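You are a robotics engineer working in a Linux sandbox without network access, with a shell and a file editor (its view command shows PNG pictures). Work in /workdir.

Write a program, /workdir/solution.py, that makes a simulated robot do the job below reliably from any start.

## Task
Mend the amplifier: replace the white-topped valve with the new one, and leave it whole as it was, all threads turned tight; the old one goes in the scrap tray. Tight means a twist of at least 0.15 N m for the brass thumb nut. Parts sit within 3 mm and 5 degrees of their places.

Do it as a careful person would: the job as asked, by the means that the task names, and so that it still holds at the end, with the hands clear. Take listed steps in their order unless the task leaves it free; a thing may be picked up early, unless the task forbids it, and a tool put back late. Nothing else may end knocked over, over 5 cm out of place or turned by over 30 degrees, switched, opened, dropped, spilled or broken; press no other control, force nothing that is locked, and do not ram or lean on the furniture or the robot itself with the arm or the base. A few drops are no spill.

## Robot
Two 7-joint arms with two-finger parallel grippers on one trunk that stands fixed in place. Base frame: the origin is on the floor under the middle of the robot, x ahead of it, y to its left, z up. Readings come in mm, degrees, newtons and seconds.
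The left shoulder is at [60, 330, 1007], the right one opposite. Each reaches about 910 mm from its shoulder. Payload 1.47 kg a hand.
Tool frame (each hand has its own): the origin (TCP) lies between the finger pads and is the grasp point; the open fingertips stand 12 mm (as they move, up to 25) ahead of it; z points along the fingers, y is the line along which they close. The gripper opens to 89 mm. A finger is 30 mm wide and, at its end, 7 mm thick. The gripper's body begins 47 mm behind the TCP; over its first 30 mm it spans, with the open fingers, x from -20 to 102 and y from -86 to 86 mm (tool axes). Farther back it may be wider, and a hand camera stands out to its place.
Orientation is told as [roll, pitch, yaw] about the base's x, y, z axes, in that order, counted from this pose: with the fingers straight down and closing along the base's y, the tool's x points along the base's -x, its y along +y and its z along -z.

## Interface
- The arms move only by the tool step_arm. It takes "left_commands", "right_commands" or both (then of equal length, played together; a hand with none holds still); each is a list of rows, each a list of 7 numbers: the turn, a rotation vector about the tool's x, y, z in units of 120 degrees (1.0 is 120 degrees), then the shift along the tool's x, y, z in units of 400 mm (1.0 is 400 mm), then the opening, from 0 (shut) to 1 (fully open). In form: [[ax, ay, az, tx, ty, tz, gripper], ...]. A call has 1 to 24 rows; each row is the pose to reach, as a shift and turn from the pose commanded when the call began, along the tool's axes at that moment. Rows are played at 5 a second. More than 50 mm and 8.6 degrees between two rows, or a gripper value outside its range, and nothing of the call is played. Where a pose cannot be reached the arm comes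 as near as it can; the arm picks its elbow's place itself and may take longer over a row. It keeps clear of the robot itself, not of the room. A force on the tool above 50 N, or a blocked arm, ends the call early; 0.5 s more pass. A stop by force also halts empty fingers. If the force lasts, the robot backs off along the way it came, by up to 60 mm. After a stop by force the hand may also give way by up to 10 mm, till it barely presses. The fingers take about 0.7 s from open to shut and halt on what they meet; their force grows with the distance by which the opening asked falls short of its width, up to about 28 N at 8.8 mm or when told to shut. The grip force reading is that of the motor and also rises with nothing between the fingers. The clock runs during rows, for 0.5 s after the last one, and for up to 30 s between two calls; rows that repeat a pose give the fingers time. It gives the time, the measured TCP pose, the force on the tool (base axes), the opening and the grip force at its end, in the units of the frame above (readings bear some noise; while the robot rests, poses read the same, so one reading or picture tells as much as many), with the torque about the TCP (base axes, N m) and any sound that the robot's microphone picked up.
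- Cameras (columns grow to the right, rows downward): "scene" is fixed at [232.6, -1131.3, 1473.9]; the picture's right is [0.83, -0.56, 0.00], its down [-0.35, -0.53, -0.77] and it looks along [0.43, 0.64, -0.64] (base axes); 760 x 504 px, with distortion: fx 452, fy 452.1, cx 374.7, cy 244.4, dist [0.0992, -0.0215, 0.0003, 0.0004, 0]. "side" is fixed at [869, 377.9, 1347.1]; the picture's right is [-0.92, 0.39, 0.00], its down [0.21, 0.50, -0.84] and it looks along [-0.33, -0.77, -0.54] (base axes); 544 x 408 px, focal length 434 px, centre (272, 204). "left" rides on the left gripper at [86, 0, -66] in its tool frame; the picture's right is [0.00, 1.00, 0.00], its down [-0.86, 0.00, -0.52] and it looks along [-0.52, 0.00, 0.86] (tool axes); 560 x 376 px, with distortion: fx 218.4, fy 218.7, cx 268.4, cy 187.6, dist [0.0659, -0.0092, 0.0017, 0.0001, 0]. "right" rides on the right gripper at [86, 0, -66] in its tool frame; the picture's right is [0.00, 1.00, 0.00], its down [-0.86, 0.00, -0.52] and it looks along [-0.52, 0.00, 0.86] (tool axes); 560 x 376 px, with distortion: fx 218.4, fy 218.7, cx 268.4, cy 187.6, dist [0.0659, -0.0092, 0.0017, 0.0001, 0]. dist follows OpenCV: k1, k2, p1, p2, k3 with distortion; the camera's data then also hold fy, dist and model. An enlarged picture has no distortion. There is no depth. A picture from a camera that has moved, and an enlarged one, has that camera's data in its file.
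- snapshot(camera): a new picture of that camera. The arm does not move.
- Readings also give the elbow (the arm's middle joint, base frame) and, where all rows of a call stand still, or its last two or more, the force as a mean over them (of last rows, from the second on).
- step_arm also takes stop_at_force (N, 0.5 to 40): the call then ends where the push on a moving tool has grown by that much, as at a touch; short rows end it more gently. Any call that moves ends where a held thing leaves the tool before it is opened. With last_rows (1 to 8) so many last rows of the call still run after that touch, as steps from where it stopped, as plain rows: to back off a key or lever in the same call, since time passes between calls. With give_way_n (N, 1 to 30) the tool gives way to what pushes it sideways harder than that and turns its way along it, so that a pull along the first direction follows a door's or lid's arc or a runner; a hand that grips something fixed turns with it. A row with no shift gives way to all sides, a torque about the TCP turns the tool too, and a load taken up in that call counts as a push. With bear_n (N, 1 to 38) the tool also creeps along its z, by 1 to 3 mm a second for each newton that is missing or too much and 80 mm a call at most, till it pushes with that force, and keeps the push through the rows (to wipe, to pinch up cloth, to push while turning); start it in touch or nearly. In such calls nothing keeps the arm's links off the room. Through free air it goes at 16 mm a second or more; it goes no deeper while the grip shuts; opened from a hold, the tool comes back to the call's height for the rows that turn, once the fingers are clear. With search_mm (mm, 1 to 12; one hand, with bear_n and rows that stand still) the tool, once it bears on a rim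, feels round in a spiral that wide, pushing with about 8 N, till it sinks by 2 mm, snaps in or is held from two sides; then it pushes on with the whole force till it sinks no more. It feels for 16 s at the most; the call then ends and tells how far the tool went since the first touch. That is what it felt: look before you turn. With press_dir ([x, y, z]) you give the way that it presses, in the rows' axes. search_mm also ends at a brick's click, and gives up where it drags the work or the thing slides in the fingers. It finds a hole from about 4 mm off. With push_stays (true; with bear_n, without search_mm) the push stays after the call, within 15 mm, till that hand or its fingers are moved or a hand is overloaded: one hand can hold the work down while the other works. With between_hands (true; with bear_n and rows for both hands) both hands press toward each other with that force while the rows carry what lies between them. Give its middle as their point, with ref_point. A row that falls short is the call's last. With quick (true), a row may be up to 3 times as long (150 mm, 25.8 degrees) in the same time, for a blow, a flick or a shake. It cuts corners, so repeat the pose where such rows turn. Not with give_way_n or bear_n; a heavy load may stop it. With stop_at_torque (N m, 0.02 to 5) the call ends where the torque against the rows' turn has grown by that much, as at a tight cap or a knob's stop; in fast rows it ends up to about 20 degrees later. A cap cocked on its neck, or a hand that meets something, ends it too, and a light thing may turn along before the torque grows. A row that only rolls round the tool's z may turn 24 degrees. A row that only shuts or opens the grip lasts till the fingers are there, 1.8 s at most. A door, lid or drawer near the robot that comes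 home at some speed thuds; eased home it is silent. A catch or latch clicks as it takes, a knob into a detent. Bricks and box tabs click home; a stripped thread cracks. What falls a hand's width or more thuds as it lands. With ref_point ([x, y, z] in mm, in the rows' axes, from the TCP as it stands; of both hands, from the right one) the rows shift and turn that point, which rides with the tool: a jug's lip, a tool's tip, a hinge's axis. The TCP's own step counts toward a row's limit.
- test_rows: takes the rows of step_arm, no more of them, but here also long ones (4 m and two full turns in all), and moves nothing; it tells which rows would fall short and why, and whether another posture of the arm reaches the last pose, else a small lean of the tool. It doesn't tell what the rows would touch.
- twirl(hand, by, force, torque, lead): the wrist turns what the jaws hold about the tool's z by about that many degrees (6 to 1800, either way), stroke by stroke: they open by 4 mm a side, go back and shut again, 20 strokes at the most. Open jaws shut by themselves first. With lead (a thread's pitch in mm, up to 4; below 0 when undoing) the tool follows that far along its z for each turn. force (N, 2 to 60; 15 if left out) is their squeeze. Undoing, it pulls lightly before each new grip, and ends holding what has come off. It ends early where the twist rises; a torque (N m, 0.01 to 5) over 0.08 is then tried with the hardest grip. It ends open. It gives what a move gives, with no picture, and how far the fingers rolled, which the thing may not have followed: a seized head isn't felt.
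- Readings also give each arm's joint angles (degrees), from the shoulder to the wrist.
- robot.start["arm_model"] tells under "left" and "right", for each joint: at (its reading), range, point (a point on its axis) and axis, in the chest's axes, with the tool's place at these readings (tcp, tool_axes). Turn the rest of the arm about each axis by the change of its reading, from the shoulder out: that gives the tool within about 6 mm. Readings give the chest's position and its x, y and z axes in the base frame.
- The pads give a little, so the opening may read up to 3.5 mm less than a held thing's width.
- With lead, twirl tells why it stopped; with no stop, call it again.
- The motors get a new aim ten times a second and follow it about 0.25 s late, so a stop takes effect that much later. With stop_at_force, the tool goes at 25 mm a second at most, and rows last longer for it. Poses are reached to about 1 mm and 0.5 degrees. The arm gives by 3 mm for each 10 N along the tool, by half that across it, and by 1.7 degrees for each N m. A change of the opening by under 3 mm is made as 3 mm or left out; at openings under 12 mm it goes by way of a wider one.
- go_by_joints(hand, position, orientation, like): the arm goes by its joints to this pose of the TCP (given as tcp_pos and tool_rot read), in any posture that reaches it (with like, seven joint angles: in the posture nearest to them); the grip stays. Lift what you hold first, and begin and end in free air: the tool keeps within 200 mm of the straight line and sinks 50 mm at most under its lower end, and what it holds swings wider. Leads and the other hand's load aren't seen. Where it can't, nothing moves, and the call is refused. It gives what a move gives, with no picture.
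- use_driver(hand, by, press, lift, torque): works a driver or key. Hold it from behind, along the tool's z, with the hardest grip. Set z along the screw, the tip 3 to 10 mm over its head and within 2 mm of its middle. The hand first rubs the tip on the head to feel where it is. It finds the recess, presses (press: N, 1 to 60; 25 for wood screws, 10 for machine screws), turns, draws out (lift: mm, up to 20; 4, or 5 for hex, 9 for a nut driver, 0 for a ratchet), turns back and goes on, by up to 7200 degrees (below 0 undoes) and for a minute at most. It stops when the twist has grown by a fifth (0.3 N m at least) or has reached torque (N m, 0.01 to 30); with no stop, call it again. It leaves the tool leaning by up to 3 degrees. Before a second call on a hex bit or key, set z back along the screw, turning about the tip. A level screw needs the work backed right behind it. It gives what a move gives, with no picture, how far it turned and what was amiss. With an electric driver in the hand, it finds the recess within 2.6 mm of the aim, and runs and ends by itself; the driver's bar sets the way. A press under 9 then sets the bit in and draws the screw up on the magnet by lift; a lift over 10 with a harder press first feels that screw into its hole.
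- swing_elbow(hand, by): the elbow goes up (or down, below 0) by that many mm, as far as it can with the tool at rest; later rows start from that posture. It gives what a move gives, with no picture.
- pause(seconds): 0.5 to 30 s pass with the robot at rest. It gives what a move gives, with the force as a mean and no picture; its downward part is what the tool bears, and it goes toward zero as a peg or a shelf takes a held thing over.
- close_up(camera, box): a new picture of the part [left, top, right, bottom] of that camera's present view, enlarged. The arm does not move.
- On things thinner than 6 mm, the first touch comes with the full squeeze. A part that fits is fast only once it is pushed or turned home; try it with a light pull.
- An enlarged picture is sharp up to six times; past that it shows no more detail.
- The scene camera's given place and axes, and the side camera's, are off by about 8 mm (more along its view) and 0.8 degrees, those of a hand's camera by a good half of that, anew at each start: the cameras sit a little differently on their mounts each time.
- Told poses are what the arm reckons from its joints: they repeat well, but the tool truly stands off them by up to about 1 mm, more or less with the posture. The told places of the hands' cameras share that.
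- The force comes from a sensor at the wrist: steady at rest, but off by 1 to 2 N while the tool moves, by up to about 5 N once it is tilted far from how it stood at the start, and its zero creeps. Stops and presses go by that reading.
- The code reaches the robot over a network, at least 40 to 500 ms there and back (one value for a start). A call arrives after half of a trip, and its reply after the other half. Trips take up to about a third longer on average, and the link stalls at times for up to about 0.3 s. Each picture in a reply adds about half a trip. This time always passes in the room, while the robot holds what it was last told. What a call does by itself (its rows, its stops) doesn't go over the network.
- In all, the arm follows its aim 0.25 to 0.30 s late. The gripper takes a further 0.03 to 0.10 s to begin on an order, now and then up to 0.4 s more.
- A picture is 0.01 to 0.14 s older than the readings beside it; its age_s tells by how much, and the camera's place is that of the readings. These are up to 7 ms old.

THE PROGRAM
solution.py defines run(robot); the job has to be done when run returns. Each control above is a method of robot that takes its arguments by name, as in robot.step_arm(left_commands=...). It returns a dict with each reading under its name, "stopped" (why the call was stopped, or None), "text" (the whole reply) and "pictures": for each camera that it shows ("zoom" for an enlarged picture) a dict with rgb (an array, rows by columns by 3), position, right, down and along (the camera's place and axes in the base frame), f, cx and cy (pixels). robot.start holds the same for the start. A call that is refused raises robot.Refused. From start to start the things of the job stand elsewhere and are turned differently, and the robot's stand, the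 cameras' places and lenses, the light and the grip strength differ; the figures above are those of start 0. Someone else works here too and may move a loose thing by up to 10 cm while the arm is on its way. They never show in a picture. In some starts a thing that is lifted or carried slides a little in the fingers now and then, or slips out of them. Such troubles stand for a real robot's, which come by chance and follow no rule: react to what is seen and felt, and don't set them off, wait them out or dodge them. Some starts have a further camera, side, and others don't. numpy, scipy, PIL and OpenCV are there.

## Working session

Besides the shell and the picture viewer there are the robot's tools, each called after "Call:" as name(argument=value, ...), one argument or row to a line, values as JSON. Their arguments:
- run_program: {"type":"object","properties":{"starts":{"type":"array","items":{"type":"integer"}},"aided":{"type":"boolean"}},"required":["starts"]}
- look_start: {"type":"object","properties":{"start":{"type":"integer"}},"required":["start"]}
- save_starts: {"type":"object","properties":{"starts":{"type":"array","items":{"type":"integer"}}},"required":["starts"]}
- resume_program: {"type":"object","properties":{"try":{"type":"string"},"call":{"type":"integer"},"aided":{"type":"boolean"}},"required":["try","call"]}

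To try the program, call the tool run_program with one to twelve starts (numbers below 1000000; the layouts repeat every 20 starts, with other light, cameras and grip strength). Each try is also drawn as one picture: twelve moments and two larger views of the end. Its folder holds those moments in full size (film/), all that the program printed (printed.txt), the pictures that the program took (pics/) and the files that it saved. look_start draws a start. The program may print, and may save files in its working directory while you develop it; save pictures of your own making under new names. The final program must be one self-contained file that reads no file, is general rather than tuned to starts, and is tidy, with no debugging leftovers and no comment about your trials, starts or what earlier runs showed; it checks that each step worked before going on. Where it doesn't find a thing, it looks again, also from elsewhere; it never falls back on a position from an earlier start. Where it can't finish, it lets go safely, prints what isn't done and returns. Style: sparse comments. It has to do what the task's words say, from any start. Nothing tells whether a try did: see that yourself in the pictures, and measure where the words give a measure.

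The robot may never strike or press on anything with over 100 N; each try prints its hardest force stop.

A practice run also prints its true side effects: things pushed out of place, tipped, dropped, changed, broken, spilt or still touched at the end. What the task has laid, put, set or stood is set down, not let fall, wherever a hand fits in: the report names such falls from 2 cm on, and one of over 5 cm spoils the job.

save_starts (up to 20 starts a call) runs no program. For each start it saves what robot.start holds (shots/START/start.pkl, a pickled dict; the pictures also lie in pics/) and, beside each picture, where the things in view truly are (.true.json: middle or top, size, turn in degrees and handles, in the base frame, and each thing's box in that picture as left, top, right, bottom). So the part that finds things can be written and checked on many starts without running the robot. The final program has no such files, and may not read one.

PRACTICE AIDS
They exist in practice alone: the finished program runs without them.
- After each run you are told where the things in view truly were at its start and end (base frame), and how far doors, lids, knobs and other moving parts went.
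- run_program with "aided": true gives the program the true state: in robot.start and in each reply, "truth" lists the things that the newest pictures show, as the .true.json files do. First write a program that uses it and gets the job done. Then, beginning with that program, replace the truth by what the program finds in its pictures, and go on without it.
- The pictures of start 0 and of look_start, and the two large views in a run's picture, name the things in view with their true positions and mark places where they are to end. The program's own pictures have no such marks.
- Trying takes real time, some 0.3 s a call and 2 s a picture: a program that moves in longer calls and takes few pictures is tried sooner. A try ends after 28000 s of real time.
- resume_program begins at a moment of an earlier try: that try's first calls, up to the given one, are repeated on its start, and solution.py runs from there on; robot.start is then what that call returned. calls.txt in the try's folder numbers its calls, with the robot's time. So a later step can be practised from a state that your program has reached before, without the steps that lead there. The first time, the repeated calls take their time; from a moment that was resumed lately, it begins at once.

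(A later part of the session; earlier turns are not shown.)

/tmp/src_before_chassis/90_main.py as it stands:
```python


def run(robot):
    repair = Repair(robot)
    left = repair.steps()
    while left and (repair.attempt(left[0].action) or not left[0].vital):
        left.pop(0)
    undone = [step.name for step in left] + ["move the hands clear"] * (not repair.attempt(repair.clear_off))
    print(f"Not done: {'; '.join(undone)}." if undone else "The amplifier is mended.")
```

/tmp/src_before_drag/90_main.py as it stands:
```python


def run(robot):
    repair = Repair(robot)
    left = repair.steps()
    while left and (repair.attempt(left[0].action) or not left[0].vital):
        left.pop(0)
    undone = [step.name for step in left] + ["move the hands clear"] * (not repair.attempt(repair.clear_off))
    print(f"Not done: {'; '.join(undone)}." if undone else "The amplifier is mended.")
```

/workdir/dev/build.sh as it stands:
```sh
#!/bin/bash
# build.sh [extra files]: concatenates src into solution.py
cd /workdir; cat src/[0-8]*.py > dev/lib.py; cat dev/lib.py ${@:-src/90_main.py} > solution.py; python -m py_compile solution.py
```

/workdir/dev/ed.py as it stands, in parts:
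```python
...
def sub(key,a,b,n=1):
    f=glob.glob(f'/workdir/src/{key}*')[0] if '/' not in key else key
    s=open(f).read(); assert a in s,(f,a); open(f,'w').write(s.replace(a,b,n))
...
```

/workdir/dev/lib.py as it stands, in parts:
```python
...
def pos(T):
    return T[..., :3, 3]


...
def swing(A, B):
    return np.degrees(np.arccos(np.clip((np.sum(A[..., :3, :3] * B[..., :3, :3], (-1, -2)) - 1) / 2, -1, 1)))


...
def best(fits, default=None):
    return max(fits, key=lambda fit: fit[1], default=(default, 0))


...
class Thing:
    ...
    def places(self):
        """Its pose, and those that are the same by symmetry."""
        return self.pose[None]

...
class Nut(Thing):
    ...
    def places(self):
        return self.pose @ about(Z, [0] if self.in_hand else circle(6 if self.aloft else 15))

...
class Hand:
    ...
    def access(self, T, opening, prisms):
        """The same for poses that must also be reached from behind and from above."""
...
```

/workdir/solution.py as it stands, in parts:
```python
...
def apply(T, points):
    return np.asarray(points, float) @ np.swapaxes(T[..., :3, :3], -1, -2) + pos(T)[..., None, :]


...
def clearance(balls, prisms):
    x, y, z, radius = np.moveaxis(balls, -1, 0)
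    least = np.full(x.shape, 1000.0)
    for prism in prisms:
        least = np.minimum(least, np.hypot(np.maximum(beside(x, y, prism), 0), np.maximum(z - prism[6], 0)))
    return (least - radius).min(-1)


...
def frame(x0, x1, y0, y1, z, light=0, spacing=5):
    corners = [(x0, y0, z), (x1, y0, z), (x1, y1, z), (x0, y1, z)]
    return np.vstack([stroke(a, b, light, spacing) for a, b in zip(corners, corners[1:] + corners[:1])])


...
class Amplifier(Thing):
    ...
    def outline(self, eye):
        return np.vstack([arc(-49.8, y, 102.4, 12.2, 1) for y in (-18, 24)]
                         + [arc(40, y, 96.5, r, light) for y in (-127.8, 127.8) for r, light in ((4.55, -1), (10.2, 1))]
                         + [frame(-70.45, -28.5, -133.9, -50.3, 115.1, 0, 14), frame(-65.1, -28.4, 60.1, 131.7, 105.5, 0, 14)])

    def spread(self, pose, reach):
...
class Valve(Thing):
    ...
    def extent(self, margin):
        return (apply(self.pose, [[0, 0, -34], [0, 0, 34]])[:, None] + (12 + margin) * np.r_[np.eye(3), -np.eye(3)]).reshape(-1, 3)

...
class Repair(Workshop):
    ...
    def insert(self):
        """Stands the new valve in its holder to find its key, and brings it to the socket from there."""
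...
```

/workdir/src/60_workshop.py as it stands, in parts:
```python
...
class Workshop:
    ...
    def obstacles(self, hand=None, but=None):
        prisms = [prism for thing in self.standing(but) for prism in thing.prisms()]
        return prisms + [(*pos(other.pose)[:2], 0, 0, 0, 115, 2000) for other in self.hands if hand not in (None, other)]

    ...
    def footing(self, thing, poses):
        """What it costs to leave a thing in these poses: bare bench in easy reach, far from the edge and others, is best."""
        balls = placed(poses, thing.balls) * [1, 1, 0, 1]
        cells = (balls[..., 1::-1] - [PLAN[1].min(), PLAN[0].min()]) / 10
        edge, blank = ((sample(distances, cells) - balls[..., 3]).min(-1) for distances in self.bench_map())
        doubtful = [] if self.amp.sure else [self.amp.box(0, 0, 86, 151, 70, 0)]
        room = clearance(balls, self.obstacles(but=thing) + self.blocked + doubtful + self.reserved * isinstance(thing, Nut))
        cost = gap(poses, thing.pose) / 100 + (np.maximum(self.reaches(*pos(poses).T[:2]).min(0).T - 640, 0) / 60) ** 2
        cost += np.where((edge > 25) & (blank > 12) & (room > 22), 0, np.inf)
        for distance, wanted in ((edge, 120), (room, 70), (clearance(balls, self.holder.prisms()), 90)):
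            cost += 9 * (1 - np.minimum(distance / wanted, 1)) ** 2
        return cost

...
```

```bash
cd /workdir && diff -r /tmp/src_before_drag src; cat dev/x_slip.py; cat dev/x_alley.py; cat dev/opt.py; cat dev/m2.sh; awk 'length > 125 {print FILENAME": "FNR": "length}' src/*.py
```

```text
diff -r /tmp/src_before_drag/60_workshop.py src/60_workshop.py
351a352,366
>     def drags(self, thing):
>         """Level moves that would bring a thing to a more open place, the best first, each with its cost."""
>         balls = placed(thing.pose, thing.balls)
>         walls = [prism for prism in self.obstacles(but=thing) if prism[6] > BENCH + headroom(balls) + 9]
>         moves = ring(np.array([[30], [55], [80]]), 0, yaw_of(self.amp.pose) + circle(15)).reshape(-1, 3)
>         swept = placed(shift(np.multiply.outer([.1, .3, .5, .7, 1], moves)) @ thing.pose, thing.balls)
>         room = clearance(swept, walls)
>         if headroom(balls) < 3:
>             costs = self.footing(thing, shift(moves) @ thing.pose)
>         else:
>             overhang = beside(swept[-1, ..., 0], swept[-1, ..., 1], self.amp.box(0, 0, 74, 139, 0, 0)).max(-1)
>             costs = np.where(overhang > 0, np.inf, -room[-1] / 2)
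>         costs[room.min(0) < min(clearance(balls, walls), 5) - 1] = np.inf
>         return [(moves[i], costs[i]) for i in np.argsort(costs)[:12] if costs[i] < np.inf]
> 
353,370c368,379
<         """Draws a thing that no grip fits toward open bench, under the shut fingertips; tells whether it could."""
<         balls, prisms = placed(thing.pose, thing.balls), self.obstacles(but=thing)
<         if thing.parent or headroom(balls) > 3:
<             return False
<         moves = ring(np.array([[30], [55], [80]]), 0, circle(20)).reshape(-1, 3)
<         swept = placed(shift(np.multiply.outer([.1, .3, .6], moves)) @ thing.pose, thing.balls)
<         costs = self.footing(thing, shift(moves) @ thing.pose)
<         costs[clearance(swept, prisms).min(0) < min(clearance(balls, prisms), 5) - .5] = np.inf
<         tops = apply(thing.pose, thing.crest) + thing.girth * Z
<         spin, lean = grid(circle(20), [8, 22, 36, 50])
<         T = shift(tops)[:, None] @ about(Z, spin) @ grip(lean, 0, 0, 0, 14)
<         options = []
<         for hand, i in itertools.product(self.hands, np.argsort(costs)[:8]):
<             cost = hand.access(T, 0, prisms) + hand.access(shift(moves[i]) @ T, 0, prisms) + lean / 15
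<             cost += costs[i] + abs(thing.crest[:, 1:]).sum(1, keepdims=True) / 20
<             options.append(((hand, T.reshape(-1, 4, 4)[cost.argmin()], moves[i]), -cost.min()))
<         (hand, T, move), merit = best(options)
<         if merit == -np.inf:
---
>         """Draws a thing that no grip fits to a more open place, under the shut fingertips; tells whether it could."""
>         lean, tip, aside = np.array([(lean, 0, 14) for lean in (8, 22, 36, 50)]
>                                     + list(itertools.product([0], [-25, 25], [-9, 0, 9]))).T
>         spins = about(Z, yaw_of(self.amp.pose) + circle(15))[:, None] @ about(X, tip) @ grip(lean, 0, 0, 0, aside)
>         T = shift(apply(thing.pose, thing.crest) + thing.girth * Z)[:, None, None] @ spins
>         extra = np.hypot(lean, 2 * tip) / 15 + abs(thing.crest[:, 1:]).sum(1)[:, None, None] / 20
>         prisms, options = self.obstacles(but=thing), []
>         for hand, (move, cost) in itertools.product(self.hands, [] if thing.parent else self.drags(thing)):
>             cost = cost + extra + hand.access(shift(np.outer([0, .3, .6, 1], move))[:, None, None, None] @ T, 0, prisms).mean(0)
>             options.append(((hand, T.reshape(-1, 4, 4)[cost.argmin()], move), -cost.min()))
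>         choice, merit = best(options)
>         if not choice or merit == -np.inf:
371a381
>         hand, T, move = choice

def RESUME(repair, R):
    """practice only: lets things fall so that the recovery gets exercised"""
    rng = np.random.default_rng(int(abs(R.start['left_joint angles'][0] * 100) + R.start['pictures']['scene']['rgb'].sum() % 1000))
    seen, plan = set(), {}
    lift0, play0, joints0 = Workshop.lift, Hand.play, Hand.by_joints
    def drop(hand):
        thing = hand.held; plan.clear(); T = thing.pose
        play0(hand, [hand.aim] * 4, thing.gape + 10); play0(hand, [hand.aim] * 4, 0)
        if hand.opening > 3: play0(hand, [hand.aim] * 3, thing.gape + 10); hand.opening = 0
        hand.stopped = 'the held thing left the tool'
        o = R.snapshot(camera='scene')
        c = [t for t in R.truth if t['name'] == NAMES[thing.name]]
        msg = ['DROP', thing.name, np.round(apply(inv(repair.amp.pose), [pos(T)])[0]).tolist(), '->', *[(np.round(apply(inv(repair.amp.pose), [t['centre']])[0]).tolist(), t['tilt']) for t in c]]
        R.note(*msg); print(*msg)
    def due(hand):
        if hand.held and 'k' in plan:
            plan['k'] -= 1
            if plan['k'] < 0: drop(hand); return True
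    def lift(w, hand, thing, *a):
        key = thing.name, R.tag, thing.parent and thing.parent.name
        plan.clear()
        if key not in seen and key[:2] + (None,) not in seen and rng.random() < ODDS[type(thing).__name__]: plan['k'] = rng.choice(WHEN)
        seen.add(key); lift0(w, hand, thing, *a)
    def play(hand, *a, **k):
        r = play0(hand, *a, **k)
        return False if 'stop_at_force' not in k and 'bear_n' not in k and due(hand) or k.get('stop_at_force') == 22 and due(hand) else r
    def by_joints(hand, *a):
        joints0(hand, *a); due(hand)
    Workshop.lift, Hand.play, Hand.by_joints = lift, play, by_joints
    for name in ('touch', 'let_go'):
        def wrap_(f): return lambda *a, **k: (plan.clear(), f(*a, **k))[1]
        setattr(Workshop, name, wrap_(getattr(Workshop, name)))
ODDS = dict(Nut=.7, Bar=.4, Valve=.35); WHEN = [0, 0, 1, 1, 2, 3]; TRIES = 6

def RESUME(repair, R):
    """practice only: leaves a nut on the chassis"""
    rng = np.random.default_rng(int(abs(R.start['left_joint angles'][0] * 100) + R.start['pictures']['scene']['rgb'].sum() % 1000))
    when = rng.choice(['take off the first nut', 'take off the second nut', 'tighten the second nut', 'tighten the nuts']); todo = [when]
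    lift0 = Workshop.lift
    def lift(w, hand, thing, *a):
        lift0(w, hand, thing, *a)
        if not (todo and R.tag == when and isinstance(thing, Nut)): return
        for _ in range(50):
            y = rng.choice([-1, 1]) * rng.uniform(60, 125); T = w.amp.pose @ flat(rng.uniform(1, 6), y, 162, rng.uniform(0, 360))
            if hand.rate((T @ inv(thing.offset))[None], 34, w.obstacles(hand), 3)[0] < np.inf: break
        todo.clear(); hand.travel(up(30) @ T @ inv(thing.offset)); hand.glide(T @ inv(thing.offset))
        hand.play([hand.aim] * 4, 40); hand.play([hand.aim] * 4, 0); hand.stopped = 'the held thing left the tool'
        R.snapshot(camera='scene'); c = [t for t in R.truth if t['name'] == NAMES[thing.name]]
        msg = ['DROP', when, round(y), '->', *[(np.round(apply(inv(w.amp.pose), [t['centre']])[0]).tolist(), t['tilt']) for t in c]]
        R.note(*msg); print(*msg); hand.check_hold()
    Workshop.lift = lift
TRIES = 6
TRIES=5
#!/bin/bash
# m2.sh mode a b
cd /workdir; export OMP_NUM_THREADS=1 OPENBLAS_NUM_THREADS=1; m=$((($2+$3)/2))
python -W ignore dev/mock2.py $1 $2 $m > /tmp/m_$1_1.txt 2>&1 & python -W ignore dev/mock2.py $1 $m $3 > /tmp/m_$1_2.txt 2>&1; wait
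cat /tmp/m_$1_1.txt /tmp/m_$1_2.txt | sed 's/unreach@cal<use<observer//g' > /tmp/m_$1.txt
src/40_things.py: 104: 127
src/40_things.py: 371: 131
src/60_workshop.py: 277: 127
src/60_workshop.py: 376: 128
```

```bash
cd /workdir && cat dev/main.py dev/rec.py dev/sb.sh; ls dev; ls runs | tail -30
```

```text
NAMES = {'amplifier': 'valve power amplifier', 'scrap tray': 'scrap tray', 'valve holder': 'valve holder', 'bar': 'retaining bar', 'first nut': 'brass thumb nut', 'second nut': 'brass thumb nut', 'old valve': 'white-topped valve', 'new valve': 'valve'}
MID = {'amplifier': 81, 'scrap tray': 15, 'valve holder': 12, 'bar': -6, 'first nut': 6.5, 'second nut': 6.5}


def err(R, t):
    c = [x for x in (R.truth or []) if x['name'] == NAMES.get(t.name)]
    if not c or t.offset is None: return ''
    p = apply(t.pose, [[0, 0, MID.get(t.name, 0)]])[0]
    x = min(c, key=lambda x: np.linalg.norm(p - x['centre']))
    return 'err %s yaw %.1f/%s tilt %.1f/%s' % (np.round(p - x['centre'], 1), wrap(yaw_of(t.pose) + 90), x['yaw'], slant(t.pose), x['tilt'])


def run(robot):
    import time, copy
    R = Rec(robot)
    def hook(cls, name, after):
        f0 = getattr(cls, name)
        def f(*a, **k):
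            t0 = time.process_time(); r = f0(*a, **k); after(r, time.process_time() - t0, *a); return r
        setattr(cls, name, f)
    def onfit(r, dt, t, v, reach):
        o, p = t.offset, t.parent; t0 = t.pose; t.put(r[0], p)
        R.note('fit', t.name, 'reach', reach, 'sup %.2f' % r[1], 'moved', np.round(pos(r[0]) - pos(t0), 1), err(R, t), '%.1fs' % dt); t.offset = o
        R.dump('fit', {}, dict(thing=t.name, prior=t0, pose=r[0], sup=r[1], reach=reach, camera=v.hand.camera if v.hand else None))
    fit0 = Workshop.confirm
    def confirm(w, t, v, reach=7):
        f0 = t.fit
        def f(v, reach):
            t0 = time.process_time(); r = f0(v, reach); onfit(r, time.process_time() - t0, t, v, reach); return r
        t.fit = f
        try: return fit0(w, t, v, reach)
        finally: del t.fit
    Workshop.confirm = confirm
    hook(Nut, 'fit', lambda r, dt, t, v, reach: reach == 14 and onfit(r, dt, t, v, reach))
    hook(Workshop, 'calibrate', lambda r, dt, w, h: (R.note('cal', h.name, pos(inv(CAMERA) @ h.camera), rotvec(inv(CAMERA) @ h.camera), err(R, w.amp), '%.1fs' % dt), R.dump('cal', {}, dict(hand=h.name, camera=h.camera, amp=w.amp.pose))))
    hook(Workshop, 'route', lambda r, dt, w, t, *a: R.note('route', t.name, '%.1f' % r.cost, r.hand and (r.hand.name, 'lean %.0f' % slant(r.grip @ DOWN), np.round(pos(r.grip)), 'goal', np.round(pos(r.goal)), 'tilt %.0f' % slant(r.goal)), '%.1fs' % dt))
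    hook(Workshop, 'carry', lambda r, dt, w, h, *a: R.note('held', h.held.name, err(R, h.held)))
    hook(Workshop, 'let_go', lambda r, dt, w, h, *a: R.note('let go', *[(t.name, err(R, t)) for t in w.things if t.offset is not None and gap(t.pose, a[0]) < 1]))
    hook(Repair, 'wrench', lambda r, dt, w, n: R.note('wrench', r.hand.name, 'lean %.0f' % slant(r.grip @ DOWN), r.low, r.high, '%.1fs' % dt))
    hook(Valve, 'stripe', lambda r, dt, t, v: R.note('stripe', r, r is not None and wrap(yaw_of(t.pose) + r + 90), err(R, t)))
    Setback.__init__ = lambda e, m: R.note('SETBACK', m)
    hook(Workshop, 'perched', lambda r, dt, w, t, g, *a: R.note('perched', t.name, len(g), r, err(R, t), '%.1fs' % dt))
    repair = Repair(R)
    if 'RESUME' in globals(): RESUME(repair, R)
    steps = (repair.steps() + [Step('clear', repair.clear_off)])[globals().get('FIRST', 0):globals().get('LAST', 99)]
    def save():
        st = dict(things={t.name: {k: (v.name if k == 'parent' and v is not None else v) for k, v in t.__dict__.items() if k != 'perch'} for t in repair.things},
                  hands={h.name: dict(camera=h.camera, calibrated=h.calibrated, offsets=h.offsets, jaws=h.jaws) for h in repair.hands})
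        R.dump('state', {}, st)
    for number, (name, step, vital) in enumerate(steps):
        R.note('=====', name); R.tag = name; save()
        def guarded():
            try: step()
            finally: pass
        try:
            if not repair.attempt(guarded, globals().get('TRIES', 7)):
                print('Not done:', name)
                if vital: return
        except Exception:
            R.note(traceback.format_exc()); print('CRASH', name, traceback.format_exc()[-300:]); return
    print('done, calls', R.n)


import pickle, sys, traceback
np.set_printoptions(precision=2, suppress=True, linewidth=170)


class Rec:
    """dev only: logs calls"""
    def __init__(s, robot):
        s.r, s.start, s.Refused = robot, robot.start, robot.Refused
        s.f = open('log.pkl', 'wb'); s.t = open('trace.txt', 'w'); s.n = 0; s.truth = robot.start.get('truth'); s.tag = ''
        s.dump('start', {}, robot.start)
    def dump(s, name, k, o):
        o = dict(o)
        o['pictures'] = {c: dict(p, rgb=cv2.imencode('.png', p['rgb'])[1]) for c, p in o.get('pictures', {}).items()}
        who = sys._getframe(2); st = []
        while who and len(st) < 8:
            st.append(who.f_code.co_name); who = who.f_back
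        pickle.dump((s.n, name, k, o, st, s.tag), s.f); s.f.flush()
        h = k.get('hand') or k.get('camera') or ('left' if 'left_commands' in k else 'right')
        if h + '_tcp_pos' in o:
            g = lambda x: str(o[h + '_' + x]).replace(', ', ' ')
            ex = [l for l in o.get('text', '').split('\n') if l and not l.startswith(('left_', 'right_', 'chest', 'clock', 'truth', 'right joints', 'left joints', 'stops so far'))]
            print(s.n, '%.0f' % o['clock'], name[:5], h[0], '<'.join(x for x in st if x not in ('play', 'line', 'f', 'run', '<module>', 'guarded', 'attempt', '_run_code', '_run_module_as_main', 'detour', 'by_joints'))[:44], g('tcp_pos'), g('tool_rot'), 'F', g('contact_force'), 'T', g('wrist_torque'), 'o', g('opening'),
                  {a[-6:]: b for a, b in k.items() if a not in ('press_dir', 'left_commands', 'right_commands', 'hand', 'position', 'orientation', 'like', 'camera', 'box')} or '', ' | '.join(ex).replace('the force on the tool changed by as much as was asked', 'force').split('; the commanded')[0][:160] if name not in ('snapshot', 'close_up') else '', file=s.t, flush=True)
    def note(s, *a): print('#', *a, file=s.t, flush=True)
    def __getattr__(s, name):
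        def f(**k):
            s.n += 1
            try: o = getattr(s.r, name)(**k)
            except s.Refused as e:
                s.note('REFUSED', name, str(e)[:300]); raise
            if o.get('truth'): s.truth = o['truth']
            s.dump(name, k, o); return o
        return f
#!/bin/bash
# sb.sh run [before]: lines before each setback
for d in /workdir/runs/$1; do echo "=== $d"; grep -v "regrip\|twist<unscrew" $d/trace.txt | grep -B${2:-3} "SETBACK\|Traceback" | sed -E 's/ T \[[^]]*\]//' | cut -c1-${3:-210}; done
a.png
b.png
bare.pkl
base.py
build.sh
cal.pkl
cal0.pkl
ed.py
kin0.py
lay2.pkl
layout.py
layouts.pkl
lib.py
logs.py
m2.sh
m_left_0.png
m_left_1.png
m_right_0.png
m_right_1.png
m_scene_0.png
m_scene_1.png
main.py
mk_bare.py
mk_fits.py
mk_lay.py
mk_nut.py
mock.py
mock2.py
mont.py
nut.pkl
nutdata.py
opt.py
opt_x.py
plan.py
rec.py
restore.py
sb.sh
sheet.py
solution_v1.py
summ.py
t_cal.py
t_cal2.py
t_cal3.py
t_col.py
t_expo.py
t_geo.py
t_geo0.py
t_geo2.py
t_geo3.py
t_get.py
t_held.py
t_ik.py
t_inhand.py
t_map.py
t_map2.py
t_moved.py
t_moved2.py
t_nseek.py
t_path.py
t_q.py
t_rows.py
t_seek.py
t_show.py
t_spots.py
t_sup.py
t_v.py
t_vseek.py
t_vseek2.py
t_wide.py
vseek.pkl
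x_alley.py
x_collect.py
x_drop.py
x_ins.py
x_move.py
x_res.py
x_slip.py
033_start104
033_start105
033_start106
033_start107
034_start103
035_start103
036_start103
037_start108
037_start109
037_start110
037_start111
037_start112
037_start113
037_start114
037_start115
038_start115
039_start115
040_start115
041_start116
041_start117
041_start118
041_start119
041_start120
041_start121
041_start122
041_start123
041_start124
041_start125
041_start126
041_start127
```

```bash
cd /workdir && cp src/60_workshop.py /tmp/60_newdrag.py && cp /tmp/src_before_drag/60_workshop.py src/60_workshop.py && cat dev/ed.py && python - <<'E'
import sys; sys.path.insert(0,'dev')
from ed import *
sub('40', """                         + [frame(-70.45, -28.5, -133.9, -50.3, 115.1, 0, 14), frame(-65.1, -28.4, 60.1, 131.7, 105.5, 0, 14)])""",
"""                         + [frame(-70.45, -28.5, -133.9, -50.3, 115.1, 0, 14),
                            frame(-65.1, -28.4, 60.1, 131.7, 105.5, 0, 14)])""")
sub('40', """        return (apply(self.pose, [[0, 0, -34], [0, 0, 34]])[:, None] + (12 + margin) * np.r_[np.eye(3), -np.eye(3)]).reshape(-1, 3)""",
"""        ends = apply(self.pose, [[0, 0, -34], [0, 0, 34]])
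        return (ends[:, None] + (12 + margin) * np.r_[np.eye(3), -np.eye(3)]).reshape(-1, 3)""")
sub('60', """        room = clearance(balls, self.obstacles(but=thing) + self.blocked + doubtful + self.reserved * isinstance(thing, Nut))
""", """        reserved = self.reserved if isinstance(thing, Nut) else []
        room = clearance(balls, self.obstacles(but=thing) + self.blocked + doubtful + reserved)
""")
E
awk 'length > 120 {print FILENAME": "FNR": "length": "$0}' src/*.py; dev/build.sh; python -m pyflakes solution.py 2>&1 | head
```

```text
import glob
def sub(key,a,b,n=1):
    f=glob.glob(f'/workdir/src/{key}*')[0] if '/' not in key else key
    s=open(f).read(); assert a in s,(f,a); open(f,'w').write(s.replace(a,b,n))
def cut(key,a,b,new):
    f=glob.glob(f'/workdir/src/{key}*')[0] if '/' not in key else key
    s=open(f).read(); i=s.index(a); j=s.index(b,i+1) if b else len(s); open(f,'w').write(s[:i]+new+s[j:])
src/60_workshop.py: 31: 121:         return prisms + [(*pos(other.pose)[:2], 0, 0, 0, 115, 2000) for other in self.hands if hand not in (None, other)]
src/60_workshop.py: 47: 121:         return min(self.hands, key=lambda h: (not h.held, np.linalg.norm(point - h.chain.shoulder) - 130 * h.calibrated))
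src/60_workshop.py: 213: 125:         """What it costs to leave a thing in these poses: bare bench in easy reach, far from the edge and others, is best."""
src/60_workshop.py: 278: 127:         total = hand.access(goals @ poses[:, None], thing.gape, self.obstacles()) + swing(places[:, None], goals) / 120 + costs
python3.13: No module named pyflakes
```

```bash
cd /workdir && python - <<'E'
import sys; sys.path.insert(0,'dev')
from ed import *
sub('60', """        return prisms + [(*pos(other.pose)[:2], 0, 0, 0, 115, 2000) for other in self.hands if hand not in (None, other)]
""", """        idle = [other for other in self.hands if hand not in (None, other)]
        return prisms + [(*pos(other.pose)[:2], 0, 0, 0, 115, 2000) for other in idle]
""")
sub('60', """        return min(self.hands, key=lambda h: (not h.held, np.linalg.norm(point - h.chain.shoulder) - 130 * h.calibrated))
""", """        return min(self.hands, key=lambda hand: (not hand.held,
                                                 np.linalg.norm(point - hand.chain.shoulder) - 130 * hand.calibrated))
""")
sub('60', """bare bench in easy reach, far from the edge and others, is best.""", """best is bare bench in easy reach, far from edge and things.""")
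sub('60', """        total = hand.access(goals @ poses[:, None], thing.gape, self.obstacles()) + swing(places[:, None], goals) / 120 + costs
""", """        total = hand.access(goals @ poses[:, None], thing.gape, self.obstacles())
        total += swing(places[:, None], goals) / 120 + costs
""")
E
awk 'length > 120 {print FILENAME": "FNR": "length": "$0}' src/*.py; dev/build.sh; time dev/m2.sh plain 0 20; cat /tmp/m_plain.txt | cut -c1-200
```

```text
plain 0 L0 ok 362 36s unreach@cal<find<need nR90 nR65 fR0 sR0 bR0 oR20 nR16 nR16 bR0 sR0 fR0  
plain 1 L1 ok 310 32s nR35 fR0 sR0 bR0 oR10 nR0 bR0 sR0 fR0  
plain 2 L2 ok 326 26s unreach@cal<find<need nR90 fR0 sR0 bR0 oR20 nR0 bR0 sR0 fR0  
plain 3 L3 ok 321 29s unreach@cal<find<need nR35 fR0 sR0 bR0 oR10 nR0 bR0 sR0 fR0  
plain 4 L4 ok 338 42s unreach@cal<find<need nR65 fR0 sL0 bL0 oL10 nR0 bL0 sL0 fR0  
plain 5 L5 ok 337 34s nR65 fR0 sR0 bR0 oR10 nR0 bR0 sR0 fR0  
plain 6 L6 ok 339 37s unreach@cal<find<need nR35 fL0 sL0 bL0 oL10 nR8 bL0 sL0 fL0  
plain 7 L7 ok 349 38s unreach@cal<find<need nL130 nR65 fL0 sL0 bL0 oL20 nL8 bL0 sL0 fL0  
plain 8 L8 ok 326 36s unreach@cal<find<need nR65 fR0 sR0 bR0 oL20 nR0 bR0 sR0 fR0  
plain 9 L9 ok 319 31s nR65 fR0 sR0 bR0 oR20 nR0 bR0 sR0 fR0  
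plain 10 L10 ok 338 34s unreach@cal<find<need nR90 nR78 fR0 sR0 bR0 oR20 nR8 bR0 sR0 fR0  
plain 11 L11 ok 436 36s unreach@cal<find<need nR65 fR12 sL0 bL0 oL20 nR0 nR8 bL0 sL0 fR12  
plain 12 L12 ok 360 33s unreach@cal<find<need nR65 fL0 sL0 bL10 oL20 nR0 nL24 bL10 sL0 fL0  
plain 13 L13 ok 373 38s nR110 nR65 fR0 sR0 bR0 oL30 nR0 bR0 sR0 fL0 fR0  
plain 14 L14 ok 359 47s unreach@cal<find<need nL110 nL65 fL0 sL0 bL0 oL10 nL24 nL16 bL0 sL0 fL0  
plain 15 L15 ok 330 33s nR35 fR0 sR0 bR0 oR10 nR0 bR0 sR0 fR0  
plain 16 L16 ok 334 31s unreach@cal<find<need nR65 fL0 sL0 bL0 oL20 nR16 bL0 sL0 fL0  
plain 17 L17 ok 404 35s unreach@cal<find<need nR65 fR8 sL0 bL0 oL20 nR8 bL0 sL0 fR8  
plain 18 L18 ok 324 33s unreach@cal<find<need nR90 fR0 sR0 bR0 oL20 nR0 bR0 sR0 fR0  
plain 19 L19 ok 327 35s nR65 fR0 sR0 bR0 oL20 nR0 bR0 sR0 fR0  
real	5m55.275s
user	11m28.682s
sys	0m2.742s
```

Call:
run_program(
  starts=[72,73,74,75,76,77,78,79,80,81,82,83],
)

```text
start 72: the program ran to its end; ended at 839 s after 394 calls; force stops 0; side effects: none; picture: runs/042_start72/film.png
truly, at the start (base frame, mm): valve power amplifier middle [705.0, 185.0, 821.0], turned -66.0 degrees; retaining bar middle [668.0, 169.0, 884.0], turned -66.0 degrees; valve middle [654.0, 202.0, 840.0], turned -66.0 degrees; valve middle [554.0, -137.0, 755.0], turned -6.0 degrees; brass thumb nut middle [635.0, 244.0, 897.0], turned -66.0 degrees; brass thumb nut middle [702.0, 94.0, 897.0], turned -66.0 degrees; white-topped valve middle [683.0, 136.0, 840.0], turned -66.0 degrees; poweramp scrap top [657.0, 496.0, 744.0], turned -123.0 degrees; scrap tray middle [657.0, 496.0, 755.0], turned -123.0 degrees
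truly, at the end (base frame, mm): valve power amplifier middle [705.0, 185.0, 821.0], turned -66.0 degrees; retaining bar middle [668.0, 168.0, 884.0], turned -65.0 degrees; valve middle [653.0, 202.0, 840.0], turned -66.0 degrees; valve middle [683.0, 136.0, 840.0], turned -66.0 degrees; brass thumb nut middle [635.0, 244.0, 897.0], turned 81.0 degrees; brass thumb nut middle [702.0, 94.0, 897.0], turned -171.0 degrees; white-topped valve middle [659.0, 488.0, 759.0], turned 18.0 degrees; poweramp scrap top [657.0, 496.0, 744.0], turned -123.0 degrees
truly, parts that move: power amplifier level knob turns from 0 (shut) to 270 (open) degrees: 100 at the start, 100 to 100 on the way, 100 at the end; power amplifier presence knob turns from 0 (shut) to 270 (open) degrees: 100 at the start, 100 to 100 on the way, 100 at the end
The amplifier is mended.

start 73: the program ran to its end; ended at 899 s after 401 calls; force stops 0; side effects: none; picture: runs/042_start73/film.png
truly, at the start (base frame, mm): valve power amplifier middle [702.0, -179.0, 821.0], turned -90.0 degrees; retaining bar middle [662.0, -179.0, 884.0], turned -90.0 degrees; valve middle [661.0, -143.0, 840.0], turned -90.0 degrees; valve middle [792.0, -463.0, 755.0], turned 130.0 degrees; brass thumb nut middle [661.0, -97.0, 897.0], turned -90.0 degrees; brass thumb nut middle [662.0, -261.0, 897.0], turned -90.0 degrees; white-topped valve middle [662.0, -215.0, 840.0], turned -90.0 degrees; poweramp scrap top [700.0, 252.0, 744.0], turned -93.0 degrees
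truly, at the end (base frame, mm): valve power amplifier middle [702.0, -179.0, 821.0], turned -90.0 degrees; retaining bar middle [662.0, -178.0, 884.0], turned -90.0 degrees; valve middle [661.0, -143.0, 840.0], turned -90.0 degrees; valve middle [661.0, -215.0, 840.0], turned -90.0 degrees; brass thumb nut middle [661.0, -97.0, 897.0], turned 129.0 degrees; brass thumb nut middle [662.0, -261.0, 897.0], turned 35.0 degrees; white-topped valve middle [701.0, 255.0, 759.0], turned 109.0 degrees; poweramp scrap top [700.0, 252.0, 744.0], turned -93.0 degrees
truly, parts that move: power amplifier presence knob turns from 0 (shut) to 270 (open) degrees: 100 at the start, 100 to 100 on the way, 100 at the end; power amplifier level knob turns from 0 (shut) to 270 (open) degrees: 100 at the start, 100 to 100 on the way, 100 at the end
Setback: no hand can bring the second nut where it belongs
Setback: no hand can bring the second nut where it belongs
Setback: no hand can bring the second nut where it belongs
Setback: no hand can bring the second nut where it belongs
Setback: no hand can bring the second nut where it belongs
Setback: no hand can bring the second nut where it belongs
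Setback: no hand can bring the second nut where it belongs
The amplifier is mended.

start 74: the program ran to its end; ended at 732 s after 372 calls; force stops 0; side effects: none; picture: runs/042_start74/film.png
truly, at the start (base frame, mm): valve power amplifier middle [664.0, 334.0, 821.0], turned -44.0 degrees; retaining bar middle [637.0, 305.0, 884.0], turned -44.0 degrees; valve middle [611.0, 330.0, 840.0], turned -44.0 degrees; valve middle [690.0, 33.0, 755.0], turned 41.0 degrees; brass thumb nut middle [578.0, 362.0, 897.0], turned -44.0 degrees; brass thumb nut middle [696.0, 248.0, 897.0], turned -44.0 degrees; white-topped valve middle [663.0, 280.0, 840.0], turned -44.0 degrees; poweramp scrap top [292.0, 564.0, 744.0], turned -41.0 degrees; scrap tray middle [292.0, 564.0, 755.0], turned -41.0 degrees
truly, at the end (base frame, mm): valve power amplifier middle [664.0, 334.0, 821.0], turned -44.0 degrees; retaining bar middle [637.0, 305.0, 884.0], turned -44.0 degrees; valve middle [611.0, 330.0, 840.0], turned -44.0 degrees; valve middle [663.0, 280.0, 840.0], turned -44.0 degrees; brass thumb nut middle [578.0, 362.0, 897.0], turned 111.0 degrees; brass thumb nut middle [696.0, 248.0, 897.0], turned 161.0 degrees; white-topped valve middle [289.0, 553.0, 759.0], turned 145.0 degrees; poweramp scrap top [292.0, 564.0, 744.0], turned -41.0 degrees; scrap tray middle [292.0, 564.0, 755.0], turned -41.0 degrees
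truly, parts that move: power amplifier level knob turns from 0 (shut) to 270 (open) degrees: 100 at the start, 100 to 100 on the way, 100 at the end; power amplifier presence knob turns from 0 (shut) to 270 (open) degrees: 100 at the start, 100 to 100 on the way, 100 at the end
The amplifier is mended.

start 75: the program ran to its end; ended at 720 s after 337 calls; force stops 0; side effects: none; picture: runs/042_start75/film.png
truly, at the start (base frame, mm): valve power amplifier middle [693.0, -189.0, 821.0], turned -58.0 degrees; retaining bar middle [659.0, -210.0, 884.0], turned -58.0 degrees; valve middle [640.0, -179.0, 840.0], turned -58.0 degrees; valve middle [644.0, -405.0, 755.0], turned -93.0 degrees; brass thumb nut middle [616.0, -140.0, 897.0], turned -58.0 degrees; brass thumb nut middle [702.0, -280.0, 897.0], turned -58.0 degrees; white-topped valve middle [677.0, -240.0, 840.0], turned -58.0 degrees; poweramp scrap top [654.0, 204.0, 744.0], turned -118.0 degrees
truly, at the end (base frame, mm): valve power amplifier middle [693.0, -189.0, 821.0], turned -58.0 degrees; retaining bar middle [658.0, -210.0, 884.0], turned -58.0 degrees; valve middle [640.0, -179.0, 840.0], turned -58.0 degrees; valve middle [677.0, -241.0, 840.0], turned -59.0 degrees; brass thumb nut middle [616.0, -140.0, 897.0], turned 135.0 degrees; brass thumb nut middle [702.0, -280.0, 897.0], turned 107.0 degrees; white-topped valve middle [660.0, 211.0, 759.0], turned -81.0 degrees; poweramp scrap top [654.0, 204.0, 744.0], turned -118.0 degrees
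truly, parts that move: power amplifier presence knob turns from 0 (shut) to 270 (open) degrees: 100 at the start, 100 to 100 on the way, 100 at the end; power amplifier level knob turns from 0 (shut) to 270 (open) degrees: 100 at the start, 100 to 100 on the way, 100 at the end
The amplifier is mended.

start 76: the program ran to its end; ended at 717 s after 360 calls; force stops 0; side effects: none; picture: runs/042_start76/film.png
truly, at the start (base frame, mm): valve power amplifier middle [648.0, 203.0, 821.0], turned -106.0 degrees; retaining bar middle [609.0, 214.0, 884.0], turned -106.0 degrees; valve middle [620.0, 249.0, 840.0], turned -106.0 degrees; valve middle [534.0, -185.0, 755.0], turned -23.0 degrees; brass thumb nut middle [633.0, 293.0, 897.0], turned -106.0 degrees; brass thumb nut middle [586.0, 136.0, 897.0], turned -106.0 degrees; white-topped valve middle [599.0, 180.0, 840.0], turned -106.0 degrees; poweramp scrap top [658.0, 469.0, 744.0], turned -67.0 degrees; power amplifier presence knob middle [526.0, 117.0, 771.0], turned to 100.0 degrees (shut 0.0, open 270.0); power amplifier level knob middle [539.0, 160.0, 771.0], turned to 100.0 degrees (shut 0.0, open 270.0); valve holder middle [638.0, -219.0, 752.0], turned -103.0 degrees
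truly, at the end (base frame, mm): valve power amplifier middle [648.0, 203.0, 821.0], turned -106.0 degrees; retaining bar middle [610.0, 215.0, 884.0], turned -107.0 degrees; valve middle [620.0, 249.0, 840.0], turned -106.0 degrees; valve middle [599.0, 180.0, 840.0], turned -107.0 degrees; brass thumb nut middle [633.0, 293.0, 897.0], turned 21.0 degrees; brass thumb nut middle [586.0, 136.0, 897.0], turned 36.0 degrees; white-topped valve middle [666.0, 475.0, 759.0], turned 134.0 degrees; poweramp scrap top [658.0, 469.0, 744.0], turned -67.0 degrees
truly, parts that move: power amplifier presence knob turns from 0 (shut) to 270 (open) degrees: 100 at the start, 100 to 100 on the way, 100 at the end; power amplifier level knob turns from 0 (shut) to 270 (open) degrees: 100 at the start, 100 to 100 on the way, 100 at the end
The amplifier is mended.

start 77: the program ran to its end; ended at 955 s after 418 calls; force stops 0; side effects: none; picture: runs/042_start77/film.png
truly, at the start (base frame, mm): valve power amplifier middle [679.0, 51.0, 821.0], turned -54.0 degrees; retaining bar middle [646.0, 27.0, 884.0], turned -54.0 degrees; valve middle [625.0, 57.0, 840.0], turned -54.0 degrees; valve middle [533.0, -357.0, 755.0], turned 50.0 degrees; brass thumb nut middle [599.0, 94.0, 897.0], turned -54.0 degrees; brass thumb nut middle [694.0, -39.0, 897.0], turned -54.0 degrees; white-topped valve middle [667.0, -2.0, 840.0], turned -54.0 degrees; poweramp scrap top [658.0, 396.0, 744.0], turned -87.0 degrees; power amplifier level knob middle [646.0, -62.0, 771.0], turned to 100.0 degrees (shut 0.0, open 270.0)
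truly, at the end (base frame, mm): valve power amplifier middle [679.0, 50.0, 821.0], turned -54.0 degrees; retaining bar middle [646.0, 26.0, 884.0], turned -54.0 degrees; valve middle [625.0, 57.0, 840.0], turned -54.0 degrees; valve middle [667.0, -2.0, 840.0], turned -54.0 degrees; brass thumb nut middle [598.0, 94.0, 897.0], turned 62.0 degrees; brass thumb nut middle [694.0, -40.0, 897.0], turned -57.0 degrees; white-topped valve middle [669.0, 396.0, 759.0], turned -111.0 degrees; poweramp scrap top [658.0, 396.0, 744.0], turned -87.0 degrees
truly, parts that move: power amplifier level knob turns from 0 (shut) to 270 (open) degrees: 100 at the start, 100 to 100 on the way, 100 at the end; power amplifier presence knob turns from 0 (shut) to 270 (open) degrees: 100 at the start, 100 to 100 on the way, 100 at the end
The amplifier is mended.

start 78: the program ran to its end; ended at 813 s after 358 calls; force stops 0; side effects: none; picture: runs/042_start78/film.png
truly, at the start (base frame, mm): valve power amplifier middle [666.0, -101.0, 821.0], turned -76.0 degrees; retaining bar middle [628.0, -111.0, 884.0], turned -76.0 degrees; valve middle [619.0, -76.0, 840.0], turned -76.0 degrees; valve middle [744.0, -479.0, 755.0], turned 158.0 degrees; brass thumb nut middle [607.0, -32.0, 897.0], turned -76.0 degrees; brass thumb nut middle [648.0, -191.0, 897.0], turned -76.0 degrees; white-topped valve middle [637.0, -146.0, 840.0], turned -76.0 degrees; poweramp scrap top [596.0, 220.0, 744.0], turned -104.0 degrees
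truly, at the end (base frame, mm): valve power amplifier middle [666.0, -101.0, 821.0], turned -76.0 degrees; retaining bar middle [627.0, -112.0, 884.0], turned -76.0 degrees; valve middle [619.0, -76.0, 840.0], turned -76.0 degrees; valve middle [636.0, -146.0, 840.0], turned -76.0 degrees; brass thumb nut middle [607.0, -32.0, 897.0], turned -12.0 degrees; brass thumb nut middle [648.0, -191.0, 897.0], turned 64.0 degrees; white-topped valve middle [605.0, 215.0, 759.0], turned -95.0 degrees
truly, parts that move: power amplifier level knob turns from 0 (shut) to 270 (open) degrees: 100 at the start, 100 to 100 on the way, 100 at the end; power amplifier presence knob turns from 0 (shut) to 270 (open) degrees: 100 at the start, 100 to 100 on the way, 100 at the end
The amplifier is mended.

start 79: the program ran to its end; ended at 823 s after 380 calls; force stops 0; side effects: none; picture: runs/042_start79/film.png
truly, at the start (base frame, mm): valve power amplifier middle [688.0, -93.0, 821.0], turned -80.0 degrees; retaining bar middle [649.0, -100.0, 884.0], turned -80.0 degrees; valve middle [643.0, -65.0, 840.0], turned -80.0 degrees; valve middle [728.0, -374.0, 755.0], turned -178.0 degrees; brass thumb nut middle [635.0, -19.0, 897.0], turned -80.0 degrees; brass thumb nut middle [663.0, -181.0, 897.0], turned -80.0 degrees; white-topped valve middle [655.0, -135.0, 840.0], turned -80.0 degrees; poweramp scrap top [655.0, 300.0, 744.0], turned -101.0 degrees; power amplifier presence knob middle [618.0, -224.0, 771.0], turned to 100.0 degrees (shut 0.0, open 270.0); power amplifier level knob middle [610.0, -180.0, 771.0], turned to 100.0 degrees (shut 0.0, open 270.0); valve holder middle [625.0, -377.0, 752.0], turned -111.0 degrees
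truly, at the end (base frame, mm): valve power amplifier middle [688.0, -93.0, 821.0], turned -80.0 degrees; retaining bar middle [649.0, -100.0, 884.0], turned -80.0 degrees; valve middle [643.0, -65.0, 840.0], turned -80.0 degrees; valve middle [655.0, -136.0, 840.0], turned -80.0 degrees; brass thumb nut middle [635.0, -19.0, 897.0], turned 76.0 degrees; brass thumb nut middle [663.0, -181.0, 897.0], turned 91.0 degrees; white-topped valve middle [666.0, 297.0, 759.0], turned -125.0 degrees; poweramp scrap top [655.0, 300.0, 744.0], turned -101.0 degrees
truly, parts that move: power amplifier presence knob turns from 0 (shut) to 270 (open) degrees: 100 at the start, 100 to 100 on the way, 100 at the end; power amplifier level knob turns from 0 (shut) to 270 (open) degrees: 100 at the start, 100 to 100 on the way, 100 at the end
Setback: the new valve sits askew
The amplifier is mended.

start 80: the program ran to its end; ended at 784 s after 410 calls; force stops 0; side effects: none; picture: runs/042_start80/film.png
truly, at the start (base frame, mm): valve power amplifier middle [706.0, -376.0, 821.0], turned -99.0 degrees; retaining bar middle [666.0, -370.0, 884.0], turned -99.0 degrees; valve middle [672.0, -334.0, 840.0], turned -99.0 degrees; valve middle [516.0, -828.0, 755.0], turned -2.0 degrees; brass thumb nut middle [678.0, -289.0, 897.0], turned -99.0 degrees; brass thumb nut middle [654.0, -451.0, 897.0], turned -99.0 degrees; white-topped valve middle [661.0, -405.0, 840.0], turned -99.0 degrees; poweramp scrap top [627.0, -109.0, 744.0], turned -113.0 degrees; power amplifier presence knob middle [597.0, -478.0, 771.0], turned to 100.0 degrees (shut 0.0, open 270.0); power amplifier level knob middle [604.0, -433.0, 771.0], turned to 100.0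 degrees (shut 0.0, open 270.0)
truly, at the end (base frame, mm): valve power amplifier middle [706.0, -376.0, 821.0], turned -99.0 degrees; retaining bar middle [666.0, -371.0, 884.0], turned -99.0 degrees; valve middle [672.0, -334.0, 840.0], turned -99.0 degrees; valve middle [660.0, -405.0, 840.0], turned -98.0 degrees; brass thumb nut middle [678.0, -289.0, 897.0], turned 32.0 degrees; brass thumb nut middle [654.0, -451.0, 897.0], turned -52.0 degrees; white-topped valve middle [638.0, -111.0, 759.0], turned 41.0 degrees; poweramp scrap top [627.0, -109.0, 744.0], turned -113.0 degrees
truly, parts that move: power amplifier presence knob turns from 0 (shut) to 270 (open) degrees: 100 at the start, 100 to 100 on the way, 100 at the end; power amplifier level knob turns from 0 (shut) to 270 (open) degrees: 100 at the start, 100 to 100 on the way, 100 at the end
Setback: the new valve did not snap into its socket
The amplifier is mended.

start 81: the program ran to its end; ended at 722 s after 327 calls; force stops 0; side effects: none; picture: runs/042_start81/film.png
truly, at the start (base frame, mm): valve power amplifier middle [405.0, -480.0, 821.0], turned -141.0 degrees; retaining bar middle [380.0, -448.0, 884.0], turned -141.0 degrees; valve middle [408.0, -426.0, 840.0], turned -141.0 degrees; valve middle [191.0, -714.0, 755.0], turned -137.0 degrees; brass thumb nut middle [444.0, -397.0, 897.0], turned -141.0 degrees; brass thumb nut middle [316.0, -500.0, 897.0], turned -141.0 degrees; white-topped valve middle [352.0, -471.0, 840.0], turned -141.0 degrees; poweramp scrap top [659.0, -165.0, 744.0], turned -133.0 degrees; power amplifier level knob middle [291.0, -453.0, 771.0], turned to 100.0 degrees (shut 0.0, open 270.0); power amplifier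 presence knob middle [256.0, -482.0, 771.0], turned to 100.0 degrees (shut 0.0, open 270.0)
truly, at the end (base frame, mm): valve power amplifier middle [405.0, -479.0, 821.0], turned -141.0 degrees; retaining bar middle [381.0, -448.0, 884.0], turned -141.0 degrees; valve middle [408.0, -426.0, 840.0], turned -141.0 degrees; valve middle [352.0, -471.0, 840.0], turned -141.0 degrees; brass thumb nut middle [443.0, -396.0, 897.0], turned -1.0 degrees; brass thumb nut middle [316.0, -500.0, 897.0], turned 21.0 degrees; white-topped valve middle [667.0, -175.0, 759.0], turned 23.0 degrees; poweramp scrap top [659.0, -165.0, 744.0], turned -133.0 degrees; power amplifier level knob middle [291.0, -453.0, 771.0], turned to 100.0 degrees (shut 0.0, open 270.0); power amplifier presence knob middle [256.0, -482.0, 771.0], turned to 100.0 degrees (shut 0.0, open 270.0)
truly, parts that move: power amplifier level knob turns from 0 (shut) to 270 (open) degrees: 100 at the start, 100 to 100 on the way, 100 at the end; power amplifier presence knob turns from 0 (shut) to 270 (open) degrees: 100 at the start, 100 to 100 on the way, 100 at the end
The amplifier is mended.

start 82: the program ran to its end; ended at 844 s after 344 calls; force stops 0; side effects: none; picture: runs/042_start82/film.png
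truly, at the start (base frame, mm): valve power amplifier middle [694.0, -275.0, 821.0], turned -82.0 degrees; retaining bar middle [654.0, -280.0, 884.0], turned -82.0 degrees; valve middle [650.0, -245.0, 840.0], turned -82.0 degrees; valve middle [664.0, -617.0, 761.0], turned 49.0 degrees; brass thumb nut middle [643.0, -199.0, 897.0], turned -82.0 degrees; brass thumb nut middle [665.0, -362.0, 897.0], turned -82.0 degrees; white-topped valve middle [659.0, -316.0, 840.0], turned -82.0 degrees; poweramp scrap top [631.0, 65.0, 744.0], turned -76.0 degrees; scrap tray middle [631.0, 65.0, 755.0], turned -76.0 degrees
truly, at the end (base frame, mm): valve power amplifier middle [694.0, -275.0, 821.0], turned -82.0 degrees; retaining bar middle [654.0, -281.0, 884.0], turned -83.0 degrees; valve middle [650.0, -245.0, 840.0], turned -82.0 degrees; valve middle [659.0, -316.0, 840.0], turned -83.0 degrees; brass thumb nut middle [643.0, -199.0, 897.0], turned 35.0 degrees; brass thumb nut middle [665.0, -362.0, 897.0], turned 105.0 degrees; white-topped valve middle [638.0, 57.0, 759.0], turned -111.0 degrees; poweramp scrap top [631.0, 65.0, 744.0], turned -76.0 degrees
truly, parts that move: power amplifier presence knob turns from 0 (shut) to 270 (open) degrees: 100 at the start, 100 to 100 on the way, 100 at the end; power amplifier level knob turns from 0 (shut) to 270 (open) degrees: 100 at the start, 100 to 100 on the way, 100 at the end
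The amplifier is mended.

start 83: the program ran to its end; ended at 729 s after 363 calls; force stops 0; side effects: none; picture: runs/042_start83/film.png
truly, at the start (base frame, mm): valve power amplifier middle [681.0, -245.0, 821.0], turned -93.0 degrees; retaining bar middle [641.0, -243.0, 884.0], turned -93.0 degrees; valve middle [643.0, -207.0, 840.0], turned -93.0 degrees; valve middle [603.0, -633.0, 755.0], turned -93.0 degrees; brass thumb nut middle [645.0, -162.0, 897.0], turned -93.0 degrees; brass thumb nut middle [637.0, -325.0, 897.0], turned -93.0 degrees; white-topped valve middle [639.0, -279.0, 840.0], turned -93.0 degrees; poweramp scrap top [624.0, 204.0, 744.0], turned -68.0 degrees
truly, at the end (base frame, mm): valve power amplifier middle [681.0, -245.0, 821.0], turned -93.0 degrees; retaining bar middle [642.0, -243.0, 884.0], turned -93.0 degrees; valve middle [643.0, -207.0, 840.0], turned -93.0 degrees; valve middle [639.0, -279.0, 840.0], turned -92.0 degrees; brass thumb nut middle [645.0, -161.0, 897.0], turned 65.0 degrees; brass thumb nut middle [637.0, -325.0, 897.0], turned 68.0 degrees; white-topped valve middle [632.0, 207.0, 759.0], turned 89.0 degrees; poweramp scrap top [624.0, 204.0, 744.0], turned -68.0 degrees
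truly, parts that move: power amplifier level knob turns from 0 (shut) to 270 (open) degrees: 100 at the start, 100 to 100 on the way, 100 at the end; power amplifier presence knob turns from 0 (shut) to 270 (open) degrees: 100 at the start, 100 to 100 on the way, 100 at the end
The amplifier is mended.
```

```bash
cd /workdir && cp solution.py dev/solution_v2.py && cp -r src /tmp/src_v2
ls runs/042_start73 runs/042_start73/film; head -3 runs/042_start73/calls.txt; sed -n 235,300p runs/042_start73/calls.txt | cut -c1-200
```

```text
runs/042_start73:
calls.txt
film
film.png
pics
printed.txt
solution.py

runs/042_start73/film:
00_0s.png
01_47s.png
02_74s.png
03_127s.png
04_160s.png
05_226s.png
06_284s.png
07_401s.png
08_494s.png
09_684s.png
10_799s.png
11_899s.png
1 6.4 s go_by_joints
2 7.6 s step_arm
3 10.4 s go_by_joints
235 516.8 s step_arm
236 518.6 s step_arm
237 521.4 s step_arm
238 523.2 s step_arm
239 525.0 s step_arm
240 526.7 s step_arm
241 529.2 s step_arm
242 531.6 s go_by_joints
243 533.8 s go_by_joints
244 535.8 s step_arm
245 536.0 s close_up
246 538.6 s step_arm
247 540.8 s go_by_joints
248 542.9 s go_by_joints
249 544.3 s step_arm
250 544.6 s close_up
251 546.3 s step_arm
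252 548.9 s step_arm
253 550.9 s step_arm
254 553.7 s step_arm
255 556.0 s go_by_joints
256 557.6 s step_arm
257 557.9 s close_up
258 560.6 s step_arm
259 561.8 s step_arm
260 563.6 s step_arm
261 564.6 s step_arm
262 567.3 s step_arm
263 568.7 s step_arm
264 570.5 s step_arm
265 570.8 s close_up
266 578.6 s step_arm
267 580.8 s step_arm
268 588.2 s step_arm
269 590.4 s step_arm
270 597.4 s step_arm
271 599.6 s step_arm
272 606.4 s step_arm
273 608.6 s step_arm
274 615.3 s step_arm
275 617.5 s step_arm
276 624.5 s step_arm
277 631.5 s step_arm
278 636.7 s go_by_joints
279 638.0 s step_arm
280 639.6 s step_arm
281 639.9 s close_up
282 641.3 s step_arm
283 643.9 s step_arm
284 645.3 s step_arm
285 648.1 s step_arm
286 651.0 s step_arm
287 653.7 s go_by_joints
288 656.1 s step_arm
289 656.4 s close_up
290 659.1 s step_arm
291 660.1 s step_arm
292 661.9 s step_arm
293 669.3 s step_arm
294 673.4 s step_arm
295 674.8 s step_arm
296 678.6 s step_arm
297 680.0 s step_arm
298 683.6 s step_arm
299 685.0 s step_arm
300 688.8 s step_arm
```

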